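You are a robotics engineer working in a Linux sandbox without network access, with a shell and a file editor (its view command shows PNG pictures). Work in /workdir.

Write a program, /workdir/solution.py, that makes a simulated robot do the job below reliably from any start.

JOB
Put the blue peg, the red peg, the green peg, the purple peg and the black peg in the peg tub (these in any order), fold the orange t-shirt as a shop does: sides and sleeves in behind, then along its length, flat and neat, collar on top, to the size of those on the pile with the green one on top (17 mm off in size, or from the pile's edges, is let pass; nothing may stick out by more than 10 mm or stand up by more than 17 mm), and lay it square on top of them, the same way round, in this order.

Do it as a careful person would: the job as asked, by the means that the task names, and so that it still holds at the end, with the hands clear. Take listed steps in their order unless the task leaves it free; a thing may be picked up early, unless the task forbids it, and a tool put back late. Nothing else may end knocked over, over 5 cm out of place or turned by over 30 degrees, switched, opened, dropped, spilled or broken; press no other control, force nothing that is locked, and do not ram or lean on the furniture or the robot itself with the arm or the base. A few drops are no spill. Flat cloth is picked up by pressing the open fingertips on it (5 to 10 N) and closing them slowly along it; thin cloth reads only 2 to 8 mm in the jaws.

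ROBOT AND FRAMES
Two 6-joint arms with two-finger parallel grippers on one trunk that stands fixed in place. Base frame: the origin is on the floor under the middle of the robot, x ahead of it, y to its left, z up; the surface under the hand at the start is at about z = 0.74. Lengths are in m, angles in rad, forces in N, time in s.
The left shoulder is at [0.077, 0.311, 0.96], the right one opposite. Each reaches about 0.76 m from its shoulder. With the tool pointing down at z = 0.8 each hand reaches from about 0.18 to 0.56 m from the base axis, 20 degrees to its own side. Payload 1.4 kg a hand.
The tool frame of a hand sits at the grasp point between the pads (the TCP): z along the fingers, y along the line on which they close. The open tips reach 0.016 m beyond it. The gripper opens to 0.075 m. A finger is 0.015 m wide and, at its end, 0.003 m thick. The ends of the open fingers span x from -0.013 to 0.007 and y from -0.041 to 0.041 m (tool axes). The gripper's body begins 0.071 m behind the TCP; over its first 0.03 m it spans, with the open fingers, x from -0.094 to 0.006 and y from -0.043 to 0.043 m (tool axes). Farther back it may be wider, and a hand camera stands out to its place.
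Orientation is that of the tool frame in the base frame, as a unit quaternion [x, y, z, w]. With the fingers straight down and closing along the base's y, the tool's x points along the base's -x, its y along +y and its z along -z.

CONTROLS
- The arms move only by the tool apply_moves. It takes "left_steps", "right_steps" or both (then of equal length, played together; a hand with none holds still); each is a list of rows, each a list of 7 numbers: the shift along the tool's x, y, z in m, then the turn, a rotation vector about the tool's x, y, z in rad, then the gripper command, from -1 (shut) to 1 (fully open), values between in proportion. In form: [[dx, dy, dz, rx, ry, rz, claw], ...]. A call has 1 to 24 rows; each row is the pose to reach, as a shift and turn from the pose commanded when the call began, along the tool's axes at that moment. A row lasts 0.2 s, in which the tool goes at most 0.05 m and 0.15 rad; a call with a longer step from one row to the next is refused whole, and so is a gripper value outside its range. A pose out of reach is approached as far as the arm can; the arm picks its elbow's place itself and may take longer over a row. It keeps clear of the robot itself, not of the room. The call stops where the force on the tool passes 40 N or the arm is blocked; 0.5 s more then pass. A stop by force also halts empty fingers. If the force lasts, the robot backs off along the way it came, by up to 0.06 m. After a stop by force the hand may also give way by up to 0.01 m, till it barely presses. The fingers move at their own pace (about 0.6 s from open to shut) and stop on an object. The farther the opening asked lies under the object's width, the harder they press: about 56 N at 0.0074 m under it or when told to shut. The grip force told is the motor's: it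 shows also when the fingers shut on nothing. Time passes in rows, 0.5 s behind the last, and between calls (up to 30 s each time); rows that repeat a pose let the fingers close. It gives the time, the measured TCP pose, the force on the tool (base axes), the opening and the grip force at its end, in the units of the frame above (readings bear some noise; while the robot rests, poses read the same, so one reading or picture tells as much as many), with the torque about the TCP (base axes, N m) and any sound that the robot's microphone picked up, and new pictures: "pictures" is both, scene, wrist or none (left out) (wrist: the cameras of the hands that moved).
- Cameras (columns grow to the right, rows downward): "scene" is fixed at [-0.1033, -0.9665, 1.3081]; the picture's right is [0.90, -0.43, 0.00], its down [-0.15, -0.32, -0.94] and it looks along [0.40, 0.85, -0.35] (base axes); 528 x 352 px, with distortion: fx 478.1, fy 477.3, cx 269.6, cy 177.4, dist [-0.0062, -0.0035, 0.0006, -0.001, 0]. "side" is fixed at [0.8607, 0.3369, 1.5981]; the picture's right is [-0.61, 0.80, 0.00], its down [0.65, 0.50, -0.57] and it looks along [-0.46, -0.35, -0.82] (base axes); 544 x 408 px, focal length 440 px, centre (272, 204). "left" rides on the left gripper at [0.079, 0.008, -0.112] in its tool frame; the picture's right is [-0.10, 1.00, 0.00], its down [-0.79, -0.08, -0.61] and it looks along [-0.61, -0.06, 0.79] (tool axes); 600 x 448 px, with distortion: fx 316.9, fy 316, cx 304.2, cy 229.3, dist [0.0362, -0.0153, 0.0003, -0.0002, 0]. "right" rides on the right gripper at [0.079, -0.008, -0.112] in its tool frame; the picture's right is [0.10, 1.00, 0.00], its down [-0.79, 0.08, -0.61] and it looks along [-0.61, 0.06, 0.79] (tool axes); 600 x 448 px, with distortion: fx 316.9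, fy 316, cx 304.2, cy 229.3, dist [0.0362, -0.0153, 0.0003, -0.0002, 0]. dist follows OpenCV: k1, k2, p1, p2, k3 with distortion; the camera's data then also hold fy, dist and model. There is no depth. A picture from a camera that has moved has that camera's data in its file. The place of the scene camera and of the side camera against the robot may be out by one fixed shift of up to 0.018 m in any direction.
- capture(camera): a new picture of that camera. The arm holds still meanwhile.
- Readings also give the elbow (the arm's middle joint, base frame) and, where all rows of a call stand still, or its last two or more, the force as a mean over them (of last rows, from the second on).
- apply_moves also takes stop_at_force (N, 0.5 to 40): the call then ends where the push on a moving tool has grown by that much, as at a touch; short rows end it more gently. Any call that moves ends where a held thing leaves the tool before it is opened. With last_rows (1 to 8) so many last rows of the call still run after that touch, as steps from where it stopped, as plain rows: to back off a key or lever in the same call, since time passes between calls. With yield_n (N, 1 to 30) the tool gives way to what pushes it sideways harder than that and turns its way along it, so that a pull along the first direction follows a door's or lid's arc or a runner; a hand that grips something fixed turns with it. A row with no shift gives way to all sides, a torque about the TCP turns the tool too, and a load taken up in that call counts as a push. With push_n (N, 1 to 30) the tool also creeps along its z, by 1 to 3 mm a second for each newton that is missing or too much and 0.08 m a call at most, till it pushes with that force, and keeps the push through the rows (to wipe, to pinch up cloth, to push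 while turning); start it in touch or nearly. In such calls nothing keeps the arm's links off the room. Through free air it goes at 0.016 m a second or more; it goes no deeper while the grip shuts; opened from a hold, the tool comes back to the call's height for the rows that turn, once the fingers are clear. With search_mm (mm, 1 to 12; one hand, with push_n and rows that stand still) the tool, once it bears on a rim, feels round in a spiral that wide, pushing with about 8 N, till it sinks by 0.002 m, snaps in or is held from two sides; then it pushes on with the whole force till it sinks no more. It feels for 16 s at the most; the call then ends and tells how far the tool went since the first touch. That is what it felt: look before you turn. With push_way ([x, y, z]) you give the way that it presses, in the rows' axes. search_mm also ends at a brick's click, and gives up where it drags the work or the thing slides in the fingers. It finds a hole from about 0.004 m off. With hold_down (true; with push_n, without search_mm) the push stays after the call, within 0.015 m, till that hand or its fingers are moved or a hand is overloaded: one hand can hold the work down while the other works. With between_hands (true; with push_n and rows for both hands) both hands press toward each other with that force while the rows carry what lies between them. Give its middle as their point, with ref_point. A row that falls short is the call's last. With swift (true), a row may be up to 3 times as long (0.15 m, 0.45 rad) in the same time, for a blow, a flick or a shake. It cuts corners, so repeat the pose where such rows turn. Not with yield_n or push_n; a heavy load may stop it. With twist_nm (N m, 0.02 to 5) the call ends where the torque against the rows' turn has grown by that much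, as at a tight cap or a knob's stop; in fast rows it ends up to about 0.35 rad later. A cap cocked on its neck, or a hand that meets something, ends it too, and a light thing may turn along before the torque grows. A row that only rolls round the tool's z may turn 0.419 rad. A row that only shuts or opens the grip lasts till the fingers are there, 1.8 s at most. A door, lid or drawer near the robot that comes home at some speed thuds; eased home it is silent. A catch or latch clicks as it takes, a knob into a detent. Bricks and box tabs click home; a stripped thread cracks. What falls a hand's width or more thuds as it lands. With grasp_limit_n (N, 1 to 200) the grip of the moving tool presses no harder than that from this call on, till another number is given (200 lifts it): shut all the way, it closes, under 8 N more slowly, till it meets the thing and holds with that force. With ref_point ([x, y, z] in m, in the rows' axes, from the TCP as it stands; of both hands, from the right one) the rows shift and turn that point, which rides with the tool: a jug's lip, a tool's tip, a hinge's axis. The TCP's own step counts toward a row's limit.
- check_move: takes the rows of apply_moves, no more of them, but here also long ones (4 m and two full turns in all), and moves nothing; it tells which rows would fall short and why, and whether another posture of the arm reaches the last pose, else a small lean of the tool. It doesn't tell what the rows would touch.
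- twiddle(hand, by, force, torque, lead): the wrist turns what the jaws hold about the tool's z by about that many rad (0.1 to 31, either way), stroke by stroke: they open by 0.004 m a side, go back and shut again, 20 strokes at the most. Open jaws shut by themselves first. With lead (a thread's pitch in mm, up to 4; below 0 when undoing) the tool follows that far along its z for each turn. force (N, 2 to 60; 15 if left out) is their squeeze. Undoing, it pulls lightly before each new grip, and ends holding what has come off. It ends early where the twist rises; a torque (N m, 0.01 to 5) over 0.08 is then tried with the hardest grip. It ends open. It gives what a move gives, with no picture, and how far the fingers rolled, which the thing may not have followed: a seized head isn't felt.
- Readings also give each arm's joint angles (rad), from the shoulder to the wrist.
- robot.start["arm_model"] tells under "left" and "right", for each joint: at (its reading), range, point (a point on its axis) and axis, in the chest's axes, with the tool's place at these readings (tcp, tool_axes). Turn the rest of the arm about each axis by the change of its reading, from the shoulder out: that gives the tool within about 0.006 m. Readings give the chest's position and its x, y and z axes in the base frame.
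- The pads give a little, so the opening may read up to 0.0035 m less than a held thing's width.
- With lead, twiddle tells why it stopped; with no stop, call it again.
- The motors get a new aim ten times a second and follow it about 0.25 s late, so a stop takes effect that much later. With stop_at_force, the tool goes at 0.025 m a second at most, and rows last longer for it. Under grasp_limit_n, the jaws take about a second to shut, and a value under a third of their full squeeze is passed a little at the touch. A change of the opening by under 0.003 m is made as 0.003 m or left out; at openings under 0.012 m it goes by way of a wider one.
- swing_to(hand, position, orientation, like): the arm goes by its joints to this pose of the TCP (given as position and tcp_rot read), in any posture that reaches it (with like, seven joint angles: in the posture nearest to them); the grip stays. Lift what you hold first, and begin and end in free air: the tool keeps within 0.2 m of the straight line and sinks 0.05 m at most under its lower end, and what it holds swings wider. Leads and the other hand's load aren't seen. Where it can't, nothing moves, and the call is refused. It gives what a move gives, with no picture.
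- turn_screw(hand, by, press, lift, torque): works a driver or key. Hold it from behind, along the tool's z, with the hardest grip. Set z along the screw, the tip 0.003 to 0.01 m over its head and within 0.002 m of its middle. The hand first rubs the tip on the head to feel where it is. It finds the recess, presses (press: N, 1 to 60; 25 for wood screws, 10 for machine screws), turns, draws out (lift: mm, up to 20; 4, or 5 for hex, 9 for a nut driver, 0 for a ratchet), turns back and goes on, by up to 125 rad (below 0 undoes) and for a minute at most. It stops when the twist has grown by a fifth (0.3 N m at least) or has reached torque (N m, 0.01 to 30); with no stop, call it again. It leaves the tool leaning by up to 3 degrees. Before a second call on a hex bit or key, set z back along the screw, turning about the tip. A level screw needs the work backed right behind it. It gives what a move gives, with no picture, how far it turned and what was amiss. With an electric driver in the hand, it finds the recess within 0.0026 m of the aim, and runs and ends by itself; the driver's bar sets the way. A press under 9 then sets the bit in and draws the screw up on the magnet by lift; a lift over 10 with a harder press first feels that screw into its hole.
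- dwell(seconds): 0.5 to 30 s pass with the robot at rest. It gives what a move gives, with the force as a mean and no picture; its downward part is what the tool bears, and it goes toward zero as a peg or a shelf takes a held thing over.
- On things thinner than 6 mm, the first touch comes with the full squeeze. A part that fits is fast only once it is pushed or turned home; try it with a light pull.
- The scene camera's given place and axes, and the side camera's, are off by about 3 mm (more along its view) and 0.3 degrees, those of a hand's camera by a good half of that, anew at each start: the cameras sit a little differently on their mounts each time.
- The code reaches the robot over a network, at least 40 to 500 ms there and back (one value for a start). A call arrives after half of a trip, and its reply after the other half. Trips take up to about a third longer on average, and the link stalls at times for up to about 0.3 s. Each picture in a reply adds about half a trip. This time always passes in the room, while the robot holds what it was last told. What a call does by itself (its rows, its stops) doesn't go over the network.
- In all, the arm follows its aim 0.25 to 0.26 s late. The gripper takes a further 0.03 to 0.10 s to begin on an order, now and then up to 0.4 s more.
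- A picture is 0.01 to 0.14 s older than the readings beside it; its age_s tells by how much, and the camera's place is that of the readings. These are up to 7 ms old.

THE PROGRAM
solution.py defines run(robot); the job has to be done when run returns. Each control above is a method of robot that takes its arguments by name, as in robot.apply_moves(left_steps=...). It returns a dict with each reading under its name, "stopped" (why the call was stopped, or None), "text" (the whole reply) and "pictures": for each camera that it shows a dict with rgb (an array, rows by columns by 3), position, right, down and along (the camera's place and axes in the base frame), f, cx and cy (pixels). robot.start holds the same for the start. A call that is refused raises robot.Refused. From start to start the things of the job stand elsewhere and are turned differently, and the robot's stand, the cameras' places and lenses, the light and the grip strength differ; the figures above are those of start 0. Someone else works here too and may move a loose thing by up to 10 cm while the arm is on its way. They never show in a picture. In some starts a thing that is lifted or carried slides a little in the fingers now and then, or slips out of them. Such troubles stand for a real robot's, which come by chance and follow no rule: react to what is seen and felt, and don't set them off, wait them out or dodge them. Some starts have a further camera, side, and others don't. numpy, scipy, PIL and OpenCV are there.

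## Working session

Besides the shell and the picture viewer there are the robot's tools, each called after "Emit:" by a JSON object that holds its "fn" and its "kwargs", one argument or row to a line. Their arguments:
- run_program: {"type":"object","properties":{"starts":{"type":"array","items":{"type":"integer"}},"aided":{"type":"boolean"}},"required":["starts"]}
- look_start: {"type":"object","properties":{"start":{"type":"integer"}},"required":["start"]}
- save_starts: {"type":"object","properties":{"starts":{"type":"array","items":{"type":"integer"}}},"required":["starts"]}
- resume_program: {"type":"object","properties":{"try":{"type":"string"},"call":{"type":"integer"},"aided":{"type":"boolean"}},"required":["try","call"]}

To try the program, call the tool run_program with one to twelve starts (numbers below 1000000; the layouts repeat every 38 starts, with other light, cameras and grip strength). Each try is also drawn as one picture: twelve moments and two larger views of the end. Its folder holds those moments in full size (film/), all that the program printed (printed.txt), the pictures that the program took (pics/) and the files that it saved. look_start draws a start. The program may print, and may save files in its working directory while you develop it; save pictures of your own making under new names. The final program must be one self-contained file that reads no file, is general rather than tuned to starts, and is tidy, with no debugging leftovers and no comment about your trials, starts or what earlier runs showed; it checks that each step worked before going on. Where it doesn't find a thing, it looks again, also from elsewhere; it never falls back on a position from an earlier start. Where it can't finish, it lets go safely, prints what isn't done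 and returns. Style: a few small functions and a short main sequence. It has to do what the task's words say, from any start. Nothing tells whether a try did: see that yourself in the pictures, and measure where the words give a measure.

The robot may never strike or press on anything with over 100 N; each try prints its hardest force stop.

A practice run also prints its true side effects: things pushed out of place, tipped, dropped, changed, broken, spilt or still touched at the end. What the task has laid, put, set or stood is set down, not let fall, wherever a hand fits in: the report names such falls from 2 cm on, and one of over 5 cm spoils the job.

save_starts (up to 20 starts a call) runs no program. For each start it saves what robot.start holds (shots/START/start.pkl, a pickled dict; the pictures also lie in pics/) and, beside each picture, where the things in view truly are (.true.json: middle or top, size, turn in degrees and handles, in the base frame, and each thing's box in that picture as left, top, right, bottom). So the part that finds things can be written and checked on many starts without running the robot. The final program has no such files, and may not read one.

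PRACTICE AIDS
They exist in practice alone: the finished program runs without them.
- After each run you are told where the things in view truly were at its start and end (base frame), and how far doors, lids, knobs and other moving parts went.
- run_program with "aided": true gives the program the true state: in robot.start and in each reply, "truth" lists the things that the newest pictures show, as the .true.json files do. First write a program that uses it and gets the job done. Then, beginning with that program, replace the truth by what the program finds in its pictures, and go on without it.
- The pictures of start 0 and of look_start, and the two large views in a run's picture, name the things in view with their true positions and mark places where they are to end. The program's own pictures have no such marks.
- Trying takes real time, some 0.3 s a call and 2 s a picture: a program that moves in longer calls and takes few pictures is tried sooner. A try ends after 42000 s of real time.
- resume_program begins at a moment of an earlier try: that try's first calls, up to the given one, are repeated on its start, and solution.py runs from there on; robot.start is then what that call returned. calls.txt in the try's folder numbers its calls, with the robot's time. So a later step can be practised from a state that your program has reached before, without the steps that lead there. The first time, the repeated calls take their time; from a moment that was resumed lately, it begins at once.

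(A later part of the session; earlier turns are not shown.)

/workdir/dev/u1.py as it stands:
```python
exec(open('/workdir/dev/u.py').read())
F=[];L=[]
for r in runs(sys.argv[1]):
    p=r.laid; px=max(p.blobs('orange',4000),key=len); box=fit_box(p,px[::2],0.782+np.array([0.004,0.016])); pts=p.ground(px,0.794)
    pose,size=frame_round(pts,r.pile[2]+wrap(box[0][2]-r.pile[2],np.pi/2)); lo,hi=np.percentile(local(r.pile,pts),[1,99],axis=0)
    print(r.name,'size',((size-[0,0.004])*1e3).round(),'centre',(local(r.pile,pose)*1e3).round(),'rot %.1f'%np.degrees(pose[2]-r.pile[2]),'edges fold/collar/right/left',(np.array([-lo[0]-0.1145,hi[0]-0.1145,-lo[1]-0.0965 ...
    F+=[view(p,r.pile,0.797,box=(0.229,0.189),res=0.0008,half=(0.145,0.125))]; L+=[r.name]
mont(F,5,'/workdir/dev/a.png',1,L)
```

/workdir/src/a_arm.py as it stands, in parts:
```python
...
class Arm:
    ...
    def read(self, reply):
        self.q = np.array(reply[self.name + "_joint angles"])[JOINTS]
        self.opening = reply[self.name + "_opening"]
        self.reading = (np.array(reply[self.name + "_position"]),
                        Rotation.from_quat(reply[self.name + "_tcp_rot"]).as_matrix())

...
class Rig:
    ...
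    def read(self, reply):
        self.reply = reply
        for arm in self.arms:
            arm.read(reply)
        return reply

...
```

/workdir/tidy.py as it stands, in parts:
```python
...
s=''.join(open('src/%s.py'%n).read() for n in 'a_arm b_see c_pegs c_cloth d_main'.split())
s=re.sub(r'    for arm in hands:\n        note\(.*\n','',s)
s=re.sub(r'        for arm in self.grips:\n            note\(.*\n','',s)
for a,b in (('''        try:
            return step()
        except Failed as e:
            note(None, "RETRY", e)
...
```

Emit:
{"fn": "run_program", "kwargs": {
  "starts": [524,525,526,527,528,529,530,531,532,533,534,535]
}}

```text
start 524: the program ran to its end; ended at 677 s after 370 calls; force stops 0; side effects: none; picture: runs/027_start524/film.png
truly, at the start (base frame, m): blue peg middle [0.363, 0.174, 0.748], turned -8.0 degrees; peg tub top [0.611, 0.067, 0.744], turned -179.0 degrees; red peg middle [0.475, -0.004, 0.748], turned -17.0 degrees; green peg middle [0.373, -0.003, 0.748], turned 7.0 degrees; purple peg middle [0.514, 0.198, 0.748], turned 117.0 degrees; black peg middle [0.458, 0.112, 0.748], turned -20.0 degrees; orange t-shirt middle [0.574, -0.262, 0.742], its own corners (two of the hem, then the upper outer ends) [[0.337, -0.421, 0.742], [0.348, -0.088, 0.742], [0.697, -0.014, 0.743], [0.68, -0.518, 0.743]], the middle of its top edge [0.777, -0.269, 0.742], 100% lying open; peg tub middle [0.611, 0.067, 0.77], turned -89.0 degrees
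truly, at the end (base frame, m): blue peg middle [0.648, 0.03, 0.752], turned -2.0 degrees; peg tub top [0.627, 0.073, 0.744], turned -178.0 degrees; red peg middle [0.619, 0.073, 0.772], turned -24.0 degrees; green peg middle [0.647, 0.098, 0.755], turned 3.0 degrees; purple peg middle [0.648, 0.053, 0.752], turned -179.0 degrees; black peg middle [0.64, 0.075, 0.755], turned 4.0 degrees; orange t-shirt middle [0.588, -0.688, 0.796], its own corners (two of the hem, then the upper outer ends) [[0.679, -0.644, 0.789], [0.657, -0.743, 0.794], [0.64, -0.626, 0.793], [0.63, -0.747, 0.81]], the middle of its top edge [0.705, -0.703, 0.783], 27% lying open

start 525: the program ran to its end; ended at 704 s after 388 calls; force stops 1, the hardest at 40 N; side effects: none; picture: runs/027_start525/film.png
truly, at the start (base frame, m): blue peg middle [0.345, 0.2, 0.748], turned -172.0 degrees; red peg middle [0.426, -0.008, 0.748], turned 28.0 degrees; green peg middle [0.325, -0.087, 0.748], turned -12.0 degrees; purple peg middle [0.455, 0.189, 0.748], turned -3.0 degrees; black peg middle [0.451, 0.081, 0.748], turned 25.0 degrees; orange t-shirt middle [0.511, -0.296, 0.742], its own corners (two of the hem, then the upper outer ends) [[0.274, -0.455, 0.742], [0.285, -0.122, 0.742], [0.635, -0.048, 0.743], [0.616, -0.552, 0.742]], the middle of its top edge [0.714, -0.304, 0.742], 100% lying open
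truly, at the end (base frame, m): blue peg middle [0.623, 0.084, 0.752], turned 157.0 degrees; red peg middle [0.606, 0.055, 0.752], turned -28.0 degrees; green peg middle [0.585, 0.043, 0.752], turned -32.0 degrees; purple peg middle [0.617, 0.087, 0.768], turned -23.0 degrees; black peg middle [0.607, 0.07, 0.77], turned -25.0 degrees; orange t-shirt middle [0.482, -0.72, 0.795], its own corners (two of the hem, then the upper outer ends) [[0.561, -0.674, 0.802], [0.584, -0.782, 0.787], [0.523, -0.668, 0.8], [0.515, -0.772, 0.795]], the middle of its top edge [0.592, -0.713, 0.783], 27% lying open; folded green t-shirt middle [0.486, -0.721, 0.771], turned -93.0 degrees; folded cream t-shirt middle [0.486, -0.722, 0.75], turned -95.0 degrees

start 526: the program ran to its end; ended at 649 s after 359 calls; force stops 0; side effects: none; picture: runs/027_start526/film.png
truly, at the start (base frame, m): blue peg middle [0.344, 0.38, 0.748], turned 136.0 degrees; peg tub top [0.62, 0.234, 0.744], turned 168.0 degrees; red peg middle [0.319, 0.256, 0.748], turned 11.0 degrees; green peg middle [0.329, 0.129, 0.748], turned 8.0 degrees; purple peg middle [0.336, 0.2, 0.748], turned -3.0 degrees; black peg middle [0.432, 0.205, 0.748], turned 14.0 degrees; orange t-shirt middle [0.487, -0.12, 0.742], its own corners (two of the hem, then the upper outer ends) [[0.256, -0.287, 0.742], [0.255, 0.046, 0.742], [0.601, 0.133, 0.743], [0.602, -0.372, 0.743]], the middle of its top edge [0.69, -0.12, 0.742], 100% lying open; peg tub middle [0.62, 0.234, 0.77], turned -102.0 degrees
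truly, at the end (base frame, m): blue peg middle [0.625, 0.215, 0.752], turned 177.0 degrees; peg tub top [0.621, 0.237, 0.744], turned 168.0 degrees; red peg middle [0.626, 0.21, 0.768], turned 3.0 degrees; green peg middle [0.62, 0.267, 0.752], turned 4.0 degrees; purple peg middle [0.626, 0.261, 0.768], turned -6.0 degrees; black peg middle [0.627, 0.238, 0.784], turned -14.0 degrees; orange t-shirt middle [0.477, -0.557, 0.795], its own corners (two of the hem, then the upper outer ends) [[0.564, -0.523, 0.785], [0.567, -0.589, 0.786], [0.538, -0.509, 0.801], [0.515, -0.6, 0.798]], the middle of its top edge [0.588, -0.548, 0.781], 27% lying open; folded green t-shirt middle [0.475, -0.559, 0.771], turned -92.0 degrees; folded cream t-shirt middle [0.474, -0.559, 0.75], turned -95.0 degrees; peg tub middle [0.621, 0.237, 0.77], turned -102.0 degrees

start 527: the program ran to its end; ended at 673 s after 392 calls; force stops 0; side effects: none; picture: runs/027_start527/film.png
truly, at the start (base frame, m): blue peg middle [0.327, 0.157, 0.748], turned 5.0 degrees; peg tub top [0.551, 0.042, 0.744], turned 176.0 degrees; red peg middle [0.312, 0.065, 0.748], turned 22.0 degrees; green peg middle [0.373, -0.122, 0.748], turned -174.0 degrees; purple peg middle [0.432, 0.161, 0.748], turned 110.0 degrees; black peg middle [0.416, -0.027, 0.748], turned -168.0 degrees; orange t-shirt middle [0.561, -0.329, 0.742], its own corners (two of the hem, then the upper outer ends) [[0.327, -0.493, 0.742], [0.332, -0.16, 0.742], [0.679, -0.078, 0.743], [0.673, -0.583, 0.743]], the middle of its top edge [0.764, -0.332, 0.742], 100% lying open; peg tub middle [0.551, 0.042, 0.77], turned -94.0 degrees
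truly, at the end (base frame, m): blue peg middle [0.564, 0.009, 0.752], turned -12.0 degrees; peg tub top [0.573, 0.036, 0.744], turned -177.0 degrees; red peg middle [0.579, 0.005, 0.768], turned -11.0 degrees; green peg middle [0.562, 0.051, 0.755], turned -175.0 degrees; purple peg middle [0.592, 0.027, 0.787], turned 157.0 degrees; black peg middle [0.579, 0.048, 0.772], turned -179.0 degrees; orange t-shirt middle [0.411, -0.752, 0.797], its own corners (two of the hem, then the upper outer ends) [[0.514, -0.755, 0.792], [0.483, -0.829, 0.786], [0.465, -0.713, 0.799], [0.429, -0.807, 0.803]], the middle of its top edge [0.52, -0.784, 0.783], 27% lying open; folded green t-shirt middle [0.428, -0.758, 0.771], turned -110.0 degrees

start 528: the program ran to its end; ended at 613 s after 342 calls; force stops 0; side effects: none; picture: runs/027_start528/film.png
truly, at the start (base frame, m): blue peg middle [0.392, 0.362, 0.748], turned 163.0 degrees; peg tub top [0.656, 0.252, 0.744], turned -164.0 degrees; red peg middle [0.362, 0.239, 0.748], turned -3.0 degrees; green peg middle [0.424, 0.159, 0.748], turned -33.0 degrees; purple peg middle [0.52, 0.329, 0.748], turned 134.0 degrees; black peg middle [0.521, 0.175, 0.748], turned 23.0 degrees; orange t-shirt middle [0.585, -0.134, 0.742], its own corners (two of the hem, then the upper outer ends) [[0.342, -0.284, 0.742], [0.366, 0.049, 0.742], [0.718, 0.109, 0.743], [0.681, -0.395, 0.743]], the middle of its top edge [0.787, -0.149, 0.742], 100% lying open; peg tub middle [0.656, 0.252, 0.77], turned -74.0 degrees
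truly, at the end (base frame, m): blue peg middle [0.643, 0.306, 0.752], turned -160.0 degrees; peg tub top [0.658, 0.264, 0.744], turned -164.0 degrees; red peg middle [0.676, 0.227, 0.752], turned 31.0 degrees; green peg middle [0.663, 0.261, 0.755], turned 9.0 degrees; purple peg middle [0.655, 0.262, 0.773], turned 176.0 degrees; black peg middle [0.663, 0.287, 0.755], turned 19.0 degrees; orange t-shirt middle [0.521, -0.494, 0.793], its own corners (two of the hem, then the upper outer ends) [[0.623, -0.461, 0.787], [0.607, -0.574, 0.786], [0.574, -0.443, 0.797], [0.552, -0.55, 0.795]], the middle of its top edge [0.635, -0.499, 0.782], 29% lying open; folded green t-shirt middle [0.519, -0.494, 0.771], turned -99.0 degrees; folded cream t-shirt middle [0.519, -0.496, 0.75], turned -102.0 degrees
Not done: lay it square on the pile (the shirt measures [0.233 0.207] m and lies up to 0.009 m off the pile's edges).

start 529: the program ran to its end; ended at 722 s after 364 calls; force stops 0; side effects: none; picture: runs/027_start529/film.png
truly, at the start (base frame, m): blue peg middle [0.387, 0.305, 0.748], turned 121.0 degrees; red peg middle [0.348, 0.204, 0.748], turned -6.0 degrees; green peg middle [0.507, 0.069, 0.748], turned -42.0 degrees; purple peg middle [0.558, 0.29, 0.748], turned 0.0 degrees; black peg middle [0.535, 0.156, 0.748], turned -28.0 degrees; orange t-shirt middle [0.555, -0.199, 0.742], its own corners (two of the hem, then the upper outer ends) [[0.319, -0.36, 0.742], [0.328, -0.027, 0.742], [0.677, 0.05, 0.743], [0.663, -0.454, 0.743]], the middle of its top edge [0.758, -0.204, 0.742], 100% lying open; peg tub middle [0.703, 0.163, 0.77], turned -83.0 degrees
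truly, at the end (base frame, m): blue peg middle [0.725, 0.164, 0.755], turned 170.0 degrees; red peg middle [0.727, 0.134, 0.752], turned -11.0 degrees; green peg middle [0.703, 0.159, 0.774], turned -3.0 degrees; purple peg middle [0.714, 0.135, 0.768], turned -10.0 degrees; black peg middle [0.697, 0.192, 0.752], turned 18.0 degrees; orange t-shirt middle [0.512, -0.568, 0.794], its own corners (two of the hem, then the upper outer ends) [[0.608, -0.529, 0.79], [0.609, -0.599, 0.792], [0.545, -0.517, 0.794], [0.544, -0.614, 0.795]], the middle of its top edge [0.623, -0.55, 0.783], 28% lying open; folded green t-shirt middle [0.519, -0.574, 0.771], turned -86.0 degrees; folded cream t-shirt middle [0.522, -0.569, 0.75], turned -89.0 degrees

start 530: the program ran to its end; ended at 652 s after 388 calls; force stops 0; side effects: none; picture: runs/027_start530/film.png
truly, at the start (base frame, m): blue peg middle [0.268, 0.271, 0.748], turned 7.0 degrees; peg tub top [0.602, 0.181, 0.744], turned 141.0 degrees; red peg middle [0.256, 0.209, 0.748], turned 11.0 degrees; green peg middle [0.277, 0.062, 0.748], turned 23.0 degrees; purple peg middle [0.384, 0.262, 0.748], turned 97.0 degrees; black peg middle [0.346, 0.127, 0.748], turned 17.0 degrees; orange t-shirt middle [0.489, -0.18, 0.742], its own corners (two of the hem, then the upper outer ends) [[0.257, -0.347, 0.742], [0.258, -0.014, 0.742], [0.603, 0.072, 0.743], [0.604, -0.433, 0.743]], the middle of its top edge [0.692, -0.18, 0.742], 100% lying open; peg tub middle [0.602, 0.181, 0.77], turned -129.0 degrees
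truly, at the end (base frame, m): blue peg middle [0.607, 0.147, 0.768], turned 16.0 degrees; peg tub top [0.603, 0.181, 0.744], turned 141.0 degrees; red peg middle [0.61, 0.205, 0.752], turned -24.0 degrees; green peg middle [0.597, 0.169, 0.752], turned 138.0 degrees; purple peg middle [0.612, 0.181, 0.784], turned 171.0 degrees; black peg middle [0.609, 0.196, 0.768], turned -10.0 degrees; orange t-shirt middle [0.477, -0.607, 0.795], its own corners (two of the hem, then the upper outer ends) [[0.579, -0.57, 0.787], [0.538, -0.657, 0.794], [0.528, -0.563, 0.791], [0.522, -0.662, 0.806]], the middle of its top edge [0.593, -0.597, 0.783], 27% lying open; folded green t-shirt middle [0.484, -0.612, 0.771], turned -94.0 degrees; folded cream t-shirt middle [0.484, -0.613, 0.75], turned -96.0 degrees; peg tub middle [0.603, 0.181, 0.77], turned -129.0 degrees

start 531: the program ran to its end; ended at 753 s after 412 calls; force stops 0; side effects: none; picture: runs/027_start531/film.png
truly, at the start (base frame, m): blue peg middle [0.293, 0.236, 0.748], turned 0.0 degrees; peg tub top [0.587, 0.158, 0.744], turned 159.0 degrees; red peg middle [0.249, 0.183, 0.748], turned -22.0 degrees; green peg middle [0.342, 0.038, 0.748], turned 32.0 degrees; purple peg middle [0.428, 0.189, 0.748], turned -25.0 degrees; black peg middle [0.436, 0.08, 0.748], turned 8.0 degrees; orange t-shirt middle [0.482, -0.216, 0.742], its own corners (two of the hem, then the upper outer ends) [[0.261, -0.396, 0.742], [0.241, -0.063, 0.742], [0.582, 0.043, 0.743], [0.612, -0.461, 0.743]], the middle of its top edge [0.684, -0.204, 0.742], 100% lying open; peg tub middle [0.587, 0.158, 0.77], turned -111.0 degrees
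truly, at the end (base frame, m): blue peg middle [0.607, 0.177, 0.752], turned -15.0 degrees; peg tub top [0.588, 0.158, 0.744], turned 159.0 degrees; red peg middle [0.561, 0.119, 0.752], turned -23.0 degrees; green peg middle [0.574, 0.137, 0.752], turned -19.0 degrees; purple peg middle [0.597, 0.18, 0.768], turned -15.0 degrees; black peg middle [0.591, 0.158, 0.752], turned -18.0 degrees; orange t-shirt middle [0.483, -0.655, 0.794], its own corners (two of the hem, then the upper outer ends) [[0.6, -0.67, 0.783], [0.547, -0.754, 0.79], [0.535, -0.626, 0.796], [0.484, -0.727, 0.795]], the middle of its top edge [0.589, -0.691, 0.785], 28% lying open; folded green t-shirt middle [0.486, -0.654, 0.771], turned -119.0 degrees; folded cream t-shirt middle [0.486, -0.647, 0.75], turned -122.0 degrees; peg tub middle [0.588, 0.158, 0.77], turned -111.0 degrees

start 532: the program ran to its end; ended at 675 s after 382 calls; force stops 0; side effects: none; picture: runs/027_start532/film.png
truly, at the start (base frame, m): blue peg middle [0.342, 0.19, 0.748], turned 8.0 degrees; red peg middle [0.425, -0.021, 0.748], turned 23.0 degrees; green peg middle [0.295, -0.01, 0.748], turned 1.0 degrees; purple peg middle [0.521, 0.152, 0.748], turned -44.0 degrees; black peg middle [0.412, 0.082, 0.748], turned 53.0 degrees; orange t-shirt middle [0.566, -0.274, 0.742], its own corners (two of the hem, then the upper outer ends) [[0.336, -0.442, 0.742], [0.333, -0.109, 0.742], [0.679, -0.021, 0.743], [0.682, -0.526, 0.743]], the middle of its top edge [0.769, -0.273, 0.742], 100% lying open
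truly, at the end (base frame, m): blue peg middle [0.658, 0.069, 0.752], turned -4.0 degrees; red peg middle [0.68, 0.146, 0.752], turned -19.0 degrees; green peg middle [0.636, 0.123, 0.755], turned -23.0 degrees; purple peg middle [0.658, 0.133, 0.755], turned -25.0 degrees; black peg middle [0.658, 0.094, 0.755], turned -11.0 degrees; orange t-shirt middle [0.552, -0.694, 0.793], its own corners (two of the hem, then the upper outer ends) [[0.654, -0.644, 0.787], [0.628, -0.775, 0.787], [0.611, -0.666, 0.79], [0.578, -0.748, 0.801]], the middle of its top edge [0.668, -0.712, 0.781], 30% lying open
Not done: lay it square on the pile (the shirt measures [0.232 0.207] m and lies up to 0.010 m off the pile's edges).

start 533: the program ran to its end; ended at 633 s after 364 calls; force stops 0; side effects: none; picture: runs/027_start533/film.png
truly, at the start (base frame, m): blue peg middle [0.327, 0.371, 0.748], turned -19.0 degrees; peg tub top [0.584, 0.292, 0.744], turned 150.0 degrees; red peg middle [0.283, 0.116, 0.748], turned -11.0 degrees; green peg middle [0.274, 0.259, 0.748], turned -143.0 degrees; purple peg middle [0.438, 0.16, 0.748], turned -3.0 degrees; black peg middle [0.399, 0.219, 0.748], turned 12.0 degrees; orange t-shirt middle [0.469, -0.149, 0.742], its own corners (two of the hem, then the upper outer ends) [[0.241, -0.32, 0.742], [0.234, 0.013, 0.742], [0.579, 0.106, 0.743], [0.589, -0.399, 0.743]], the middle of its top edge [0.672, -0.145, 0.742], 100% lying open; peg tub middle [0.584, 0.292, 0.77], turned -120.0 degrees
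truly, at the end (base frame, m): blue peg middle [0.581, 0.303, 0.755], turned -12.0 degrees; peg tub top [0.587, 0.294, 0.744], turned 150.0 degrees; red peg middle [0.55, 0.259, 0.752], turned -29.0 degrees; green peg middle [0.603, 0.341, 0.752], turned 152.0 degrees; purple peg middle [0.604, 0.277, 0.755], turned 5.0 degrees; black peg middle [0.598, 0.321, 0.755], turned -23.0 degrees; orange t-shirt middle [0.409, -0.576, 0.791], its own corners (two of the hem, then the upper outer ends) [[0.523, -0.565, 0.787], [0.458, -0.704, 0.78], [0.475, -0.554, 0.791], [0.411, -0.621, 0.797]], the middle of its top edge [0.514, -0.624, 0.78], 31% lying open; folded green t-shirt middle [0.408, -0.568, 0.771], turned -119.0 degrees; folded cream t-shirt middle [0.407, -0.56, 0.75], turned -121.0 degrees; peg tub middle [0.587, 0.294, 0.77], turned -120.0 degrees

start 534: the program ran to its end; ended at 583 s after 334 calls; force stops 0; side effects: none; picture: runs/027_start534/film.png
truly, at the start (base frame, m): blue peg middle [0.325, 0.356, 0.748], turned -26.0 degrees; peg tub top [0.59, 0.294, 0.744], turned -168.0 degrees; red peg middle [0.311, 0.255, 0.748], turned 12.0 degrees; green peg middle [0.422, 0.153, 0.748], turned 32.0 degrees; purple peg middle [0.44, 0.329, 0.748], turned -15.0 degrees; black peg middle [0.514, 0.11, 0.748], turned -3.0 degrees; orange t-shirt middle [0.551, -0.112, 0.742], its own corners (two of the hem, then the upper outer ends) [[0.323, -0.283, 0.742], [0.316, 0.05, 0.742], [0.661, 0.142, 0.743], [0.671, -0.362, 0.743]], the middle of its top edge [0.754, -0.108, 0.742], 100% lying open; peg tub middle [0.59, 0.294, 0.77], turned -78.0 degrees
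truly, at the end (base frame, m): blue peg middle [0.595, 0.318, 0.752], turned 11.0 degrees; red peg middle [0.593, 0.271, 0.752], turned 11.0 degrees; green peg middle [0.589, 0.266, 0.768], turned -4.0 degrees; purple peg middle [0.6, 0.292, 0.755], turned 11.0 degrees; black peg middle [0.589, 0.328, 0.768], turned 30.0 degrees; orange t-shirt middle [0.418, -0.503, 0.794], its own corners (two of the hem, then the upper outer ends) [[0.513, -0.449, 0.789], [0.524, -0.525, 0.789], [0.427, -0.45, 0.797], [0.454, -0.555, 0.796]], the middle of its top edge [0.533, -0.493, 0.783], 28% lying open; folded green t-shirt middle [0.422, -0.499, 0.771], turned -84.0 degrees; folded cream t-shirt middle [0.423, -0.493, 0.75], turned -86.0 degrees; peg tub middle [0.59, 0.294, 0.77], turned -78.0 degrees

start 535: the program ran to its end; ended at 685 s after 351 calls; force stops 0; side effects: none; picture: runs/027_start535/film.png
truly, at the start (base frame, m): blue peg middle [0.351, 0.353, 0.748], turned 8.0 degrees; peg tub top [0.588, 0.239, 0.744], turned -157.0 degrees; red peg middle [0.324, 0.279, 0.748], turned -28.0 degrees; green peg middle [0.409, 0.096, 0.748], turned -31.0 degrees; purple peg middle [0.422, 0.29, 0.748], turned 5.0 degrees; black peg middle [0.375, 0.182, 0.748], turned -109.0 degrees; orange t-shirt middle [0.543, -0.129, 0.742], its own corners (two of the hem, then the upper outer ends) [[0.314, -0.299, 0.742], [0.309, 0.034, 0.742], [0.654, 0.125, 0.743], [0.661, -0.38, 0.743]], the middle of its top edge [0.746, -0.126, 0.742], 100% lying open; peg tub middle [0.588, 0.239, 0.77], turned -67.0 degrees
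truly, at the end (base frame, m): blue peg middle [0.586, 0.26, 0.752], turned 23.0 degrees; peg tub top [0.586, 0.246, 0.744], turned -157.0 degrees; red peg middle [0.615, 0.215, 0.752], turned 28.0 degrees; green peg middle [0.574, 0.224, 0.755], turned 20.0 degrees; purple peg middle [0.585, 0.244, 0.778], turned -6.0 degrees; black peg middle [0.593, 0.263, 0.768], turned -14.0 degrees; orange t-shirt middle [0.491, -0.522, 0.794], its own corners (two of the hem, then the upper outer ends) [[0.561, -0.439, 0.791], [0.608, -0.526, 0.788], [0.485, -0.455, 0.79], [0.545, -0.544, 0.809]], the middle of its top edge [0.583, -0.462, 0.787], 27% lying open; folded green t-shirt middle [0.489, -0.53, 0.771], turned -60.0 degrees; folded cream t-shirt middle [0.487, -0.532, 0.75], turned -62.0 degrees; peg tub middle [0.586, 0.246, 0.77], turned -67.0 degrees
```

```bash
cd /workdir; timeout 300 python3 dev/u1.py '027*'
```

```text
027_524 size [234. 180.] centre [-5.  4.] rot -3.3 edges fold/collar/right/left [10. -1. -3.  4.]
027_525 size [222. 197.] centre [1. 5.] rot 3.1 edges fold/collar/right/left [-2. -0. -3. 12.]
027_526 size [224. 192.] centre [4. 4.] rot 1.5 edges fold/collar/right/left [-9.  2. -4.  7.]
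027_527 size [227. 184.] centre [-11.   3.] rot -1.0 edges fold/collar/right/left [ 11. -12.  -5.   2.]
027_528 size [233. 207.] centre [ 7. -4.] rot 2.8 edges fold/collar/right/left [-5.  8.  9.  9.]
027_529 size [228. 193.] centre [-0. 10.] rot 2.5 edges fold/collar/right/left [-1.  1. -4. 11.]
027_530 size [234. 193.] centre [-6.  5.] rot 4.8 edges fold/collar/right/left [ 5. -2. -9. 13.]
027_531 size [231. 186.] centre [2. 1.] rot 2.2 edges fold/collar/right/left [-2.  2. -4.  3.]
027_532 size [232. 207.] centre [ 2. -1.] rot -0.2 edges fold/collar/right/left [-0.  3. 10.  8.]
027_533 size [230. 204.] centre [ 8. -5.] rot 1.5 edges fold/collar/right/left [-7.  8. 10.  4.]
027_534 size [231. 189.] centre [ 4. -2.] rot -1.1 edges fold/collar/right/left [-4.  5.  1. -1.]
027_535 size [225. 190.] centre [9. 6.] rot 2.8 edges fold/collar/right/left [-9.  4. -8. 10.]
```

View /workdir/dev/a.png

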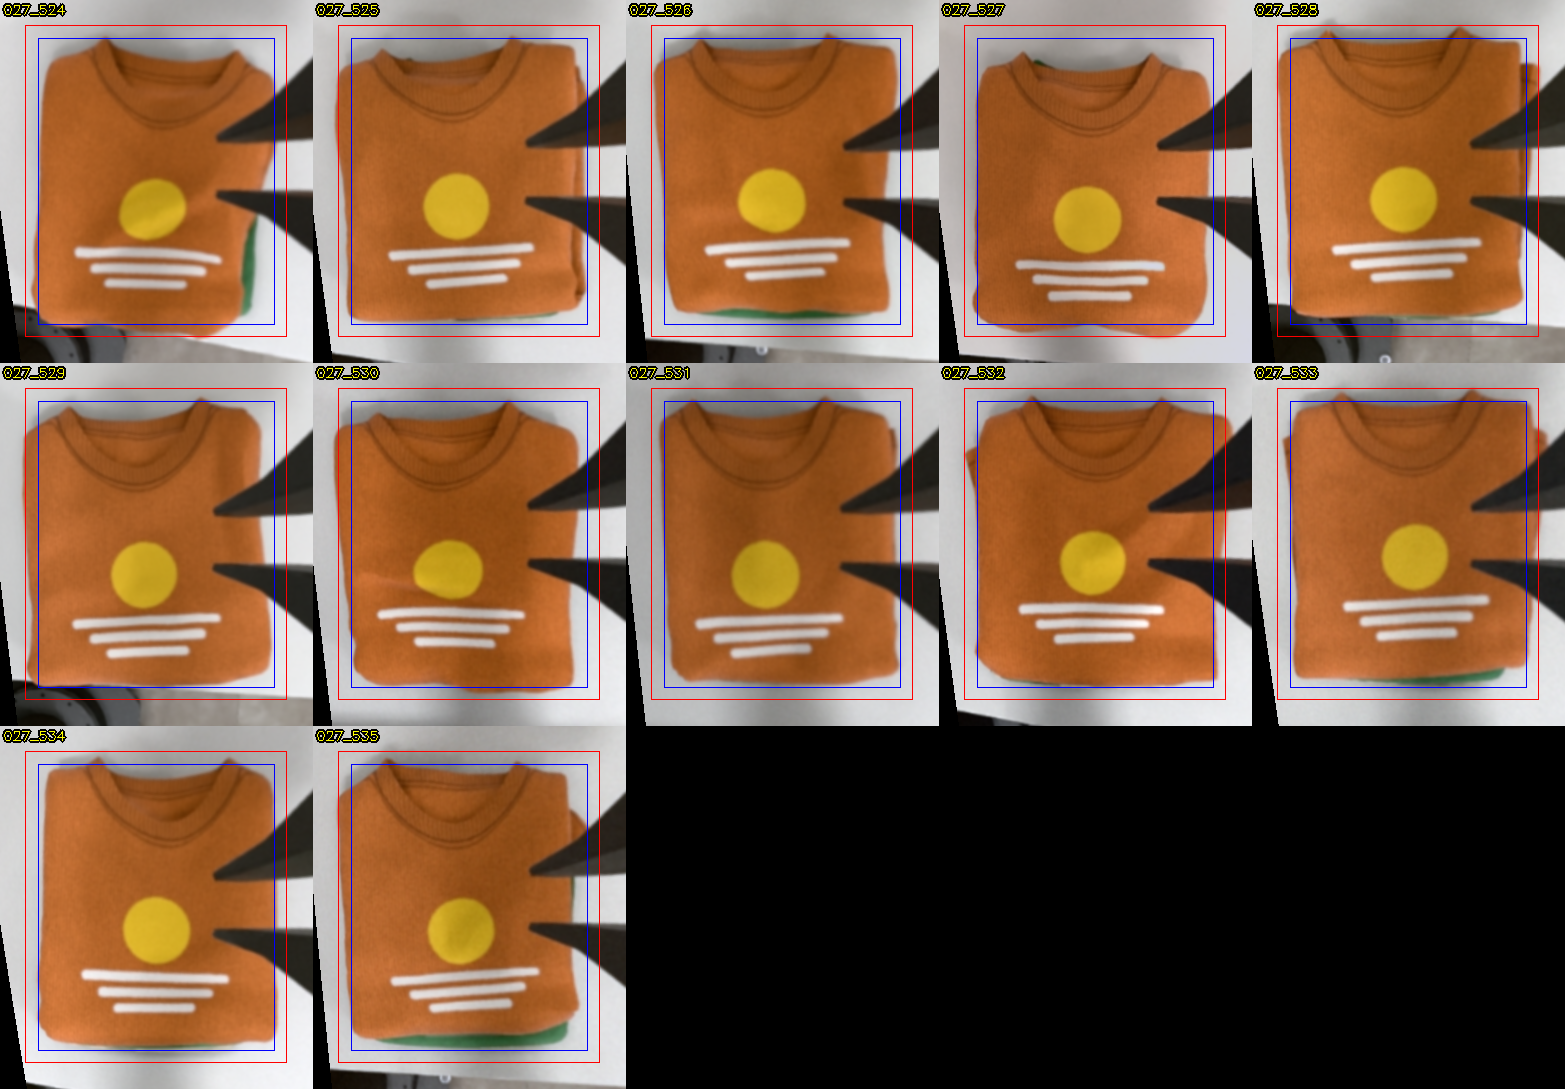

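```bash
cd /workdir; for d in runs/026_* runs/027_*; do echo $d $(stat -c %y $d/film.png | cut -c12-19) $(stat -c %y $d/printed.txt | cut -c12-19) $(ls -tr $d/pics | head -1) $(stat -c %y $d/pics/$(ls -tr $d/pics | head -1) | cut -c12-19); done; ls runs | sed 's/_.*//' | sort | uniq -c | tail -30
```

```text
runs/026_start512 00:00:00 06:28:17 425_right.png 00:00:00
runs/026_start513 00:00:00 06:28:21 417_right.png 00:00:00
runs/026_start514 00:00:00 06:28:11 418_right.png 00:00:00
runs/026_start515 00:00:00 06:27:31 393_right.png 00:00:00
runs/026_start516 00:00:00 08:10:01 417_right.png 00:00:00
runs/026_start517 00:00:00 06:28:18 421_right.png 00:00:00
runs/026_start518 00:00:00 06:28:17 421_right.png 00:00:00
runs/026_start519 00:00:00 06:27:28 429_right.png 00:00:00
runs/026_start520 00:00:00 06:27:31 448_right.png 00:00:00
runs/026_start521 00:00:00 08:08:30 402_right.png 00:00:00
runs/026_start522 00:00:00 06:27:31 402_right.png 00:00:00
runs/026_start523 00:00:00 08:16:43 378_right.png 00:00:00
runs/027_start524 00:00:00 11:07:52 417_right.png 00:00:00
runs/027_start525 00:00:00 11:08:29 436_right.png 00:00:00
runs/027_start526 00:00:00 11:08:27 406_right.png 00:00:00
runs/027_start527 00:00:00 11:07:52 439_right.png 00:00:00
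runs/027_start528 00:00:00 12:40:34 387_right.png 00:00:00
runs/027_start529 00:00:00 11:08:25 410_right.png 00:00:00
runs/027_start530 00:00:00 11:07:55 433_right.png 00:00:00
runs/027_start531 00:00:00 11:08:27 461_right.png 00:00:00
runs/027_start532 00:00:00 12:44:24 428_right.png 00:00:00
runs/027_start533 00:00:00 11:08:34 410_right.png 00:00:00
runs/027_start534 00:00:00 11:07:55 378_right.png 00:00:00
runs/027_start535 00:00:00 11:07:55 399_right.png 00:00:00
      1 003
      1 004
      6 005
      9 006
     12 007
     12 008
      1 009
      1 010
      1 011
      1 012
     12 013
      1 014
      1 015
     12 016
     12 017
      1 018
     12 019
     12 020
     12 021
     12 022
     12 023
     12 024
     12 025
     12 026
     12 027
```

```bash
cd /workdir; python3 - <<'E'
import os,glob,time,re
for b in ['003','004','005','006','009','010','011','012','014','015','018','019','022','024','025','026','027']:
    ds=sorted(glob.glob('runs/%s_*'%b)); out=[]
    for d in ds[:4]:
        ts=[os.stat(os.path.join(d,f)).st_mtime for f in os.listdir(d)]
        cs=[os.stat(os.path.join(d,f)).st_ctime for f in os.listdir(d)]
        n=len(open(d+'/calls.txt').read().splitlines()) if os.path.exists(d+'/calls.txt') else -1
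        out.append('%s calls %d  ctime span %.0f min (%s..%s)'%(d[5:],n,(max(cs)-min(cs))/60,time.strftime('%d %H:%M',time.gmtime(min(cs))),time.strftime('%H:%M',time.gmtime(max(cs)))))
    print(b,len(ds)); print('   '+'\n   '.join(out))
E
ls -la --time-style=full-iso runs/027_start531 | head -20; for d in runs/027_*; do echo $d $(stat -c %z $d/film.png | cut -c12-19); done
```

```text
003 1
   003_start2 calls -1  ctime span 0 min (29 16:41..16:41)
004 1
   004_start2 calls 18  ctime span 9 min (29 16:44..16:53)
005 6
   005_start12 calls 29  ctime span 4 min (29 16:57..17:01)
   005_start16 calls 29  ctime span 3 min (29 16:57..17:01)
   005_start2 calls 29  ctime span 4 min (29 16:57..17:01)
   005_start24 calls 29  ctime span 4 min (29 16:57..17:01)
006 9
   006_start112 calls 31  ctime span 12 min (29 17:10..17:22)
   006_start150 calls 31  ctime span 16 min (29 17:09..17:25)
   006_start188 calls 31  ctime span 12 min (29 17:09..17:21)
   006_start226 calls 20  ctime span 9 min (29 17:09..17:18)
009 1
   009_start1 calls 70  ctime span 7 min (29 19:11..19:18)
010 1
   010_start1 calls 2  ctime span 0 min (29 19:20..19:20)
011 1
   011_start1 calls 93  ctime span 2 min (29 19:21..19:23)
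012 1
   012_start17 calls 33  ctime span 4 min (29 19:35..19:39)
014 1
   014_start35 calls 303  ctime span 68 min (29 21:01..22:09)
015 1
   015_start340 calls 29  ctime span 2 min (29 23:11..23:13)
018 1
   018_start1000 calls -1  ctime span 0 min (30 04:26..04:27)
019 12
   019_start116 calls 331  ctime span 128 min (30 05:18..07:26)
   019_start117 calls 349  ctime span 134 min (30 05:18..07:32)
   019_start118 calls 334  ctime span 129 min (30 05:17..07:25)
   019_start119 calls 198  ctime span 72 min (30 05:17..06:28)
022 12
   022_start190 calls 425  ctime span 95 min (30 17:09..18:44)
   022_start195 calls 382  ctime span 106 min (30 17:08..18:54)
   022_start199 calls 435  ctime span 121 min (30 17:09..19:10)
   022_start201 calls 439  ctime span 105 min (30 17:09..18:54)
024 12
   024_start138 calls 403  ctime span 98 min (31 01:22..03:01)
   024_start141 calls 383  ctime span 102 min (31 01:22..03:04)
   024_start229 calls 404  ctime span 118 min (31 01:22..03:20)
   024_start238 calls 391  ctime span 100 min (31 01:22..03:02)
025 12
   025_start418 calls 399  ctime span 105 min (31 03:47..05:32)
   025_start421 calls 385  ctime span 105 min (31 03:48..05:33)
   025_start422 calls 411  ctime span 113 min (31 03:48..05:41)
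   025_start423 calls 385  ctime span 114 min (31 03:47..05:41)
026 12
   026_start512 calls 377  ctime span 205 min (31 06:28..09:53)
   026_start513 calls 369  ctime span 205 min (31 06:28..09:53)
   026_start514 calls 373  ctime span 206 min (31 06:28..09:53)
   026_start515 calls 348  ctime span 206 min (31 06:27..09:53)
027 12
   027_start524 calls 370  ctime span 185 min (31 11:07..14:12)
   027_start525 calls 388  ctime span 184 min (31 11:08..14:12)
   027_start526 calls 359  ctime span 184 min (31 11:08..14:12)
   027_start527 calls 392  ctime span 185 min (31 11:07..14:12)
total 1252
drwxr-xr-x   4 agent agent    4096 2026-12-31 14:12:56.980171432 +0000 .
drwxr-xr-x 194 agent agent    4096 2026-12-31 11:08:33.851767084 +0000 ..
-rw-r--r--   1 agent agent     437 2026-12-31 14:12:56.983031589 +0000 cal.pkl
-rw-r--r--   1 agent agent    9439 1970-01-01 00:00:00.000000000 +0000 calls.txt
drwxr-xr-x   2 agent agent    4096 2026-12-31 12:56:07.056002943 +0000 film
-rw-r--r--   1 agent agent 1176671 1970-01-01 00:00:00.000000000 +0000 film.png
drwxr-xr-x   2 agent agent    4096 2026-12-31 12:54:45.157820484 +0000 pics
-rw-r--r--   1 agent agent       0 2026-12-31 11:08:27.690664870 +0000 printed.txt
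-rw-r--r--   1 agent agent   69187 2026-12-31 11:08:27.146920073 +0000 solution.py
runs/027_start524 12:50:17
runs/027_start525 12:55:07
runs/027_start526 12:47:17
runs/027_start527 12:47:19
runs/027_start528 12:41:19
runs/027_start529 12:51:10
runs/027_start530 12:44:58
runs/027_start531 12:56:07
runs/027_start532 12:45:49
runs/027_start533 12:46:49
runs/027_start534 12:42:34
runs/027_start535 12:53:49
```

```bash
cd /workdir; tail -n 2 runs/014_start35/calls.txt; stat -c '%z %n' runs/014_start35/solution.py runs/014_start35/film.png; cmp solution.py runs/027_start535/solution.py && echo "solution.py is the one that ran"
```

```text
302 527.0 s apply_moves
303 527.1 s capture
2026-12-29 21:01:30.733127579 +0000 runs/014_start35/solution.py
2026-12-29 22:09:53.350901637 +0000 runs/014_start35/film.png
solution.py is the one that ran
```

```bash
cd /workdir; ls runs/027_start524/film; cat dev/u.py; cat dev/u2.py; grep -n -i -B1 -A1 "stop" runs/027_start525/calls.txt | head
```

```text
00_0s.png
01_26s.png
02_70s.png
03_94s.png
04_122s.png
05_154s.png
06_220s.png
07_276s.png
08_340s.png
09_424s.png
10_583s.png
11_677s.png
"""Loads an unaided try from its pictures alone."""
exec(open('/workdir/dev/v.py').read())
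ST=pickle.load(open('/workdir/shots/0/start.pkl','rb'))
class URun:
    def __init__(s,d):
        s.d=d; s.name=d.split('/')[-1].replace('start',''); s.arms={h:Arm(ST,h,{}) for h in('left','right')}; s.pics=[]
        M={h:Picture(ST['pictures'][h],a).mount for h,a in s.arms.items()}
        calls=[l.split() for l in open(d+'/calls.txt')]; caps=[int(c[0]) for c in calls if c[-1]=='capture']; s.time={int(c[0]):float(c[1]) for c in calls}
        for h,a in s.arms.items(): a.white=table_colour(cv2.imread(d+'/pics/000_%s.png'%h)[...,::-1])
        for f,c in zip(sorted(f for f in glob.glob(d+'/pics/*.png') if '/000_' not in f),caps):
            h=f[:-4].split('_')[-1]; a=s.arms[h]; data=json.load(open(f[:-4]+'.json')); data['rgb']=cv2.imread(f)[...,::-1].copy()
            R=Rotation.from_matrix(np.array([data['right'],data['down'],data['along']]).T@M[h][1].T).as_matrix(); tip=np.array(data['position'])-R@M[h][0]
            q=a.solve(tip,R,-1); q=a.usual if q is None else q
            a.q=least_squares(lambda q:np.r_[a.chain(q)[0]-tip,0.2*rotvec(a.chain(q)[1].T@R)],q).x
            p=Picture(data,a); p.call=c; p.rgb=data['rgb']; p.file=f; s.pics.append(p)
        cache=d+'/cal.pkl'
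        if not os.path.exists(cache):
            first=next(i for i,p in enumerate(s.pics) if p.arm.name=='left'); shirt=match_shirt(s.pics[:first-4])[0]
            shirt=calibrate(s.arms['right'],s.pics[:first],shirt); calibrate(s.arms['left'],s.pics[first:first+5],shirt)
            pickle.dump({h:a.errors for h,a in s.arms.items()},open(cache,'wb'))
        for h,e in pickle.load(open(cache,'rb')).items(): s.arms[h].correct(e)
        L=[i for i,p in enumerate(s.pics) if p.arm.name=='left']; s.L=L
        s.laid=s.pics[L[-1]+1]; s.before=s.pics[L[-1]-2]
        i=max(i for i in L if i<L[-1] and s.pics[i].mask('green').sum()>8000); s.pilepic=s.pics[i-1]; s.pile=see_pile(s.pilepic)
def runs(pat):
    import gc
    for g in pat.split(','):
        for d in sorted(glob.glob('/workdir/runs/'+g)):
            r=URun(d); yield r; r.__dict__.clear(); gc.collect()
exec(open('/workdir/dev/u.py').read())
F=[];L=[]
for r in runs(sys.argv[1]):
    # left pictures: hem hover, pile probe, fold hover
    probe=max(i for i in r.L if i<r.L[-1] and r.pics[i].mask('green').sum()>8000); hem=max(i for i in r.L if i<probe)
    for i in (hem-3,hem-1,hem,hem+1,hem+2,r.L[-1]-2,r.L[-1]-1,r.L[-1]):
        F+=[r.pics[i].rgb[...,::-1].copy()]; L+=['%s #%d %s'%(r.name,r.pics[i].call,r.pics[i].arm.name)]
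mont(F,4,'/workdir/dev/a.png',0.64,L)
```

View /workdir/runs/027_start527/film.png

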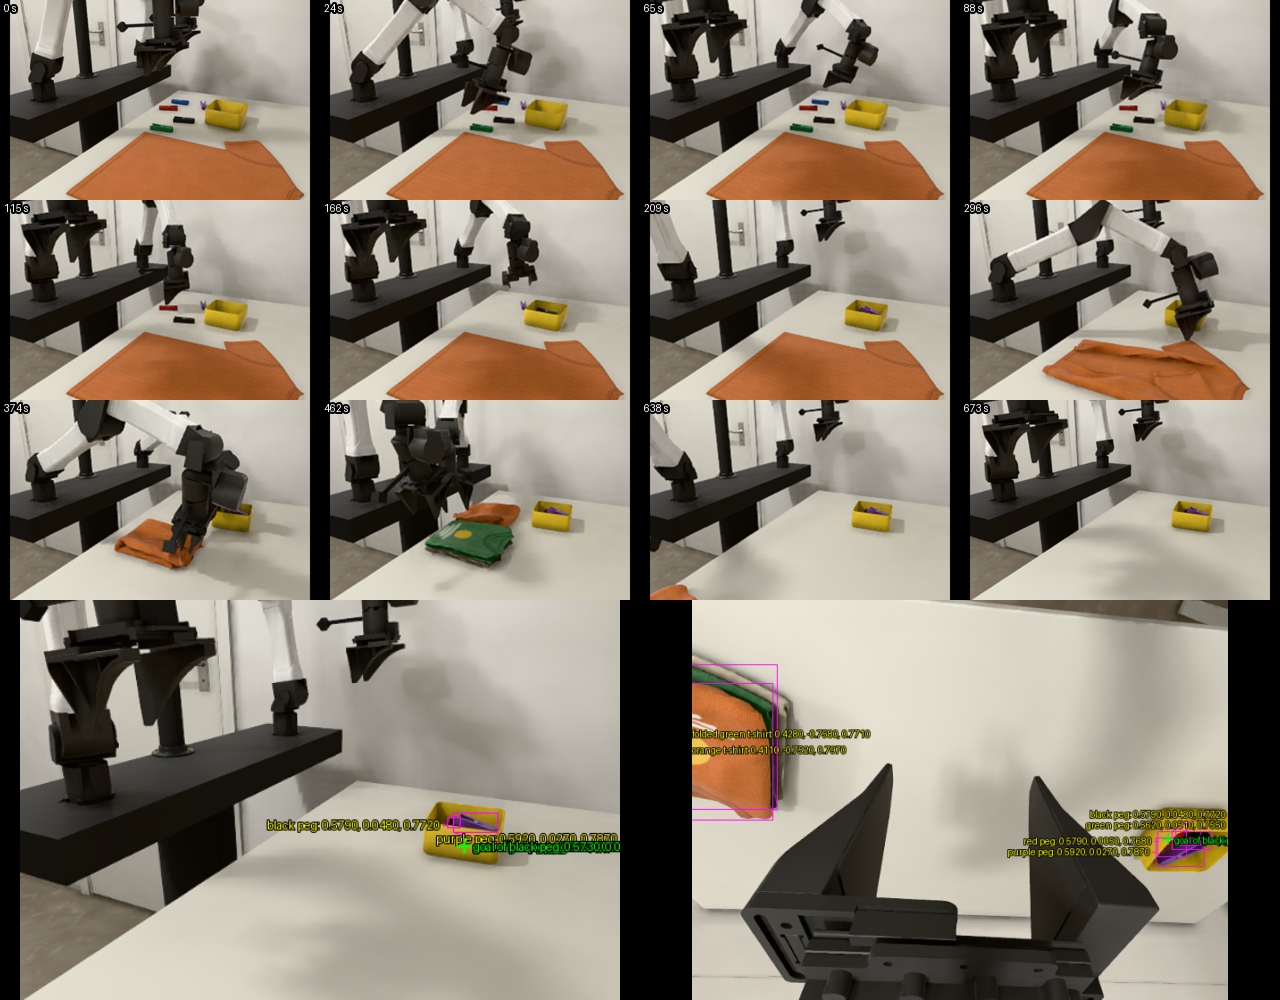

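```bash
cd /workdir; python3 - <<'E'
import glob,cv2,numpy as np
T=[]
for d in sorted(glob.glob('runs/027_*')):
    f=sorted(glob.glob(d+'/pics/*_right.png'))[-1]; im=cv2.imread(f)[20:400,100:500].copy()
    cv2.putText(im,d[-3:],(5,22),0,0.7,(255,0,0),2); T.append(im)
cv2.imwrite('dev/end027.png',np.vstack([np.hstack(T[i:i+4]) for i in (0,4,8)]))
E
grep -n -E "note\(|save\(|open\(|pickle|truth|imwrite|imread|np\.load" solution.py; grep -n "print(" solution.py; head -20 solution.py
```

```text
1401:        print(f"Not done: {'; '.join(to_do)} ({reason}).")
"""Puts five pegs in their tub, folds the orange t-shirt as a shop does and lays it on the pile.

Everything is found with the hand cameras, which are calibrated on the outline of the open shirt. The shirt lies
on its front: its sides are folded in and its hem up, then both hands lay it over onto the pile, collar on top.
For that the pile is slid within reach of both hands, and afterwards pushed back.
"""
from contextlib import suppress
from functools import cached_property
from itertools import product, takewhile

import cv2
import numpy as np
from scipy.optimize import least_squares
from scipy.spatial import cKDTree
from scipy.spatial.transform import Rotation

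rad = np.radians
UP = np.array([0.0, 0.0, 1.0])
TABLE = 0.74
TRAVEL = 0.85                                   # fingertips at this height clear everything on the table
```

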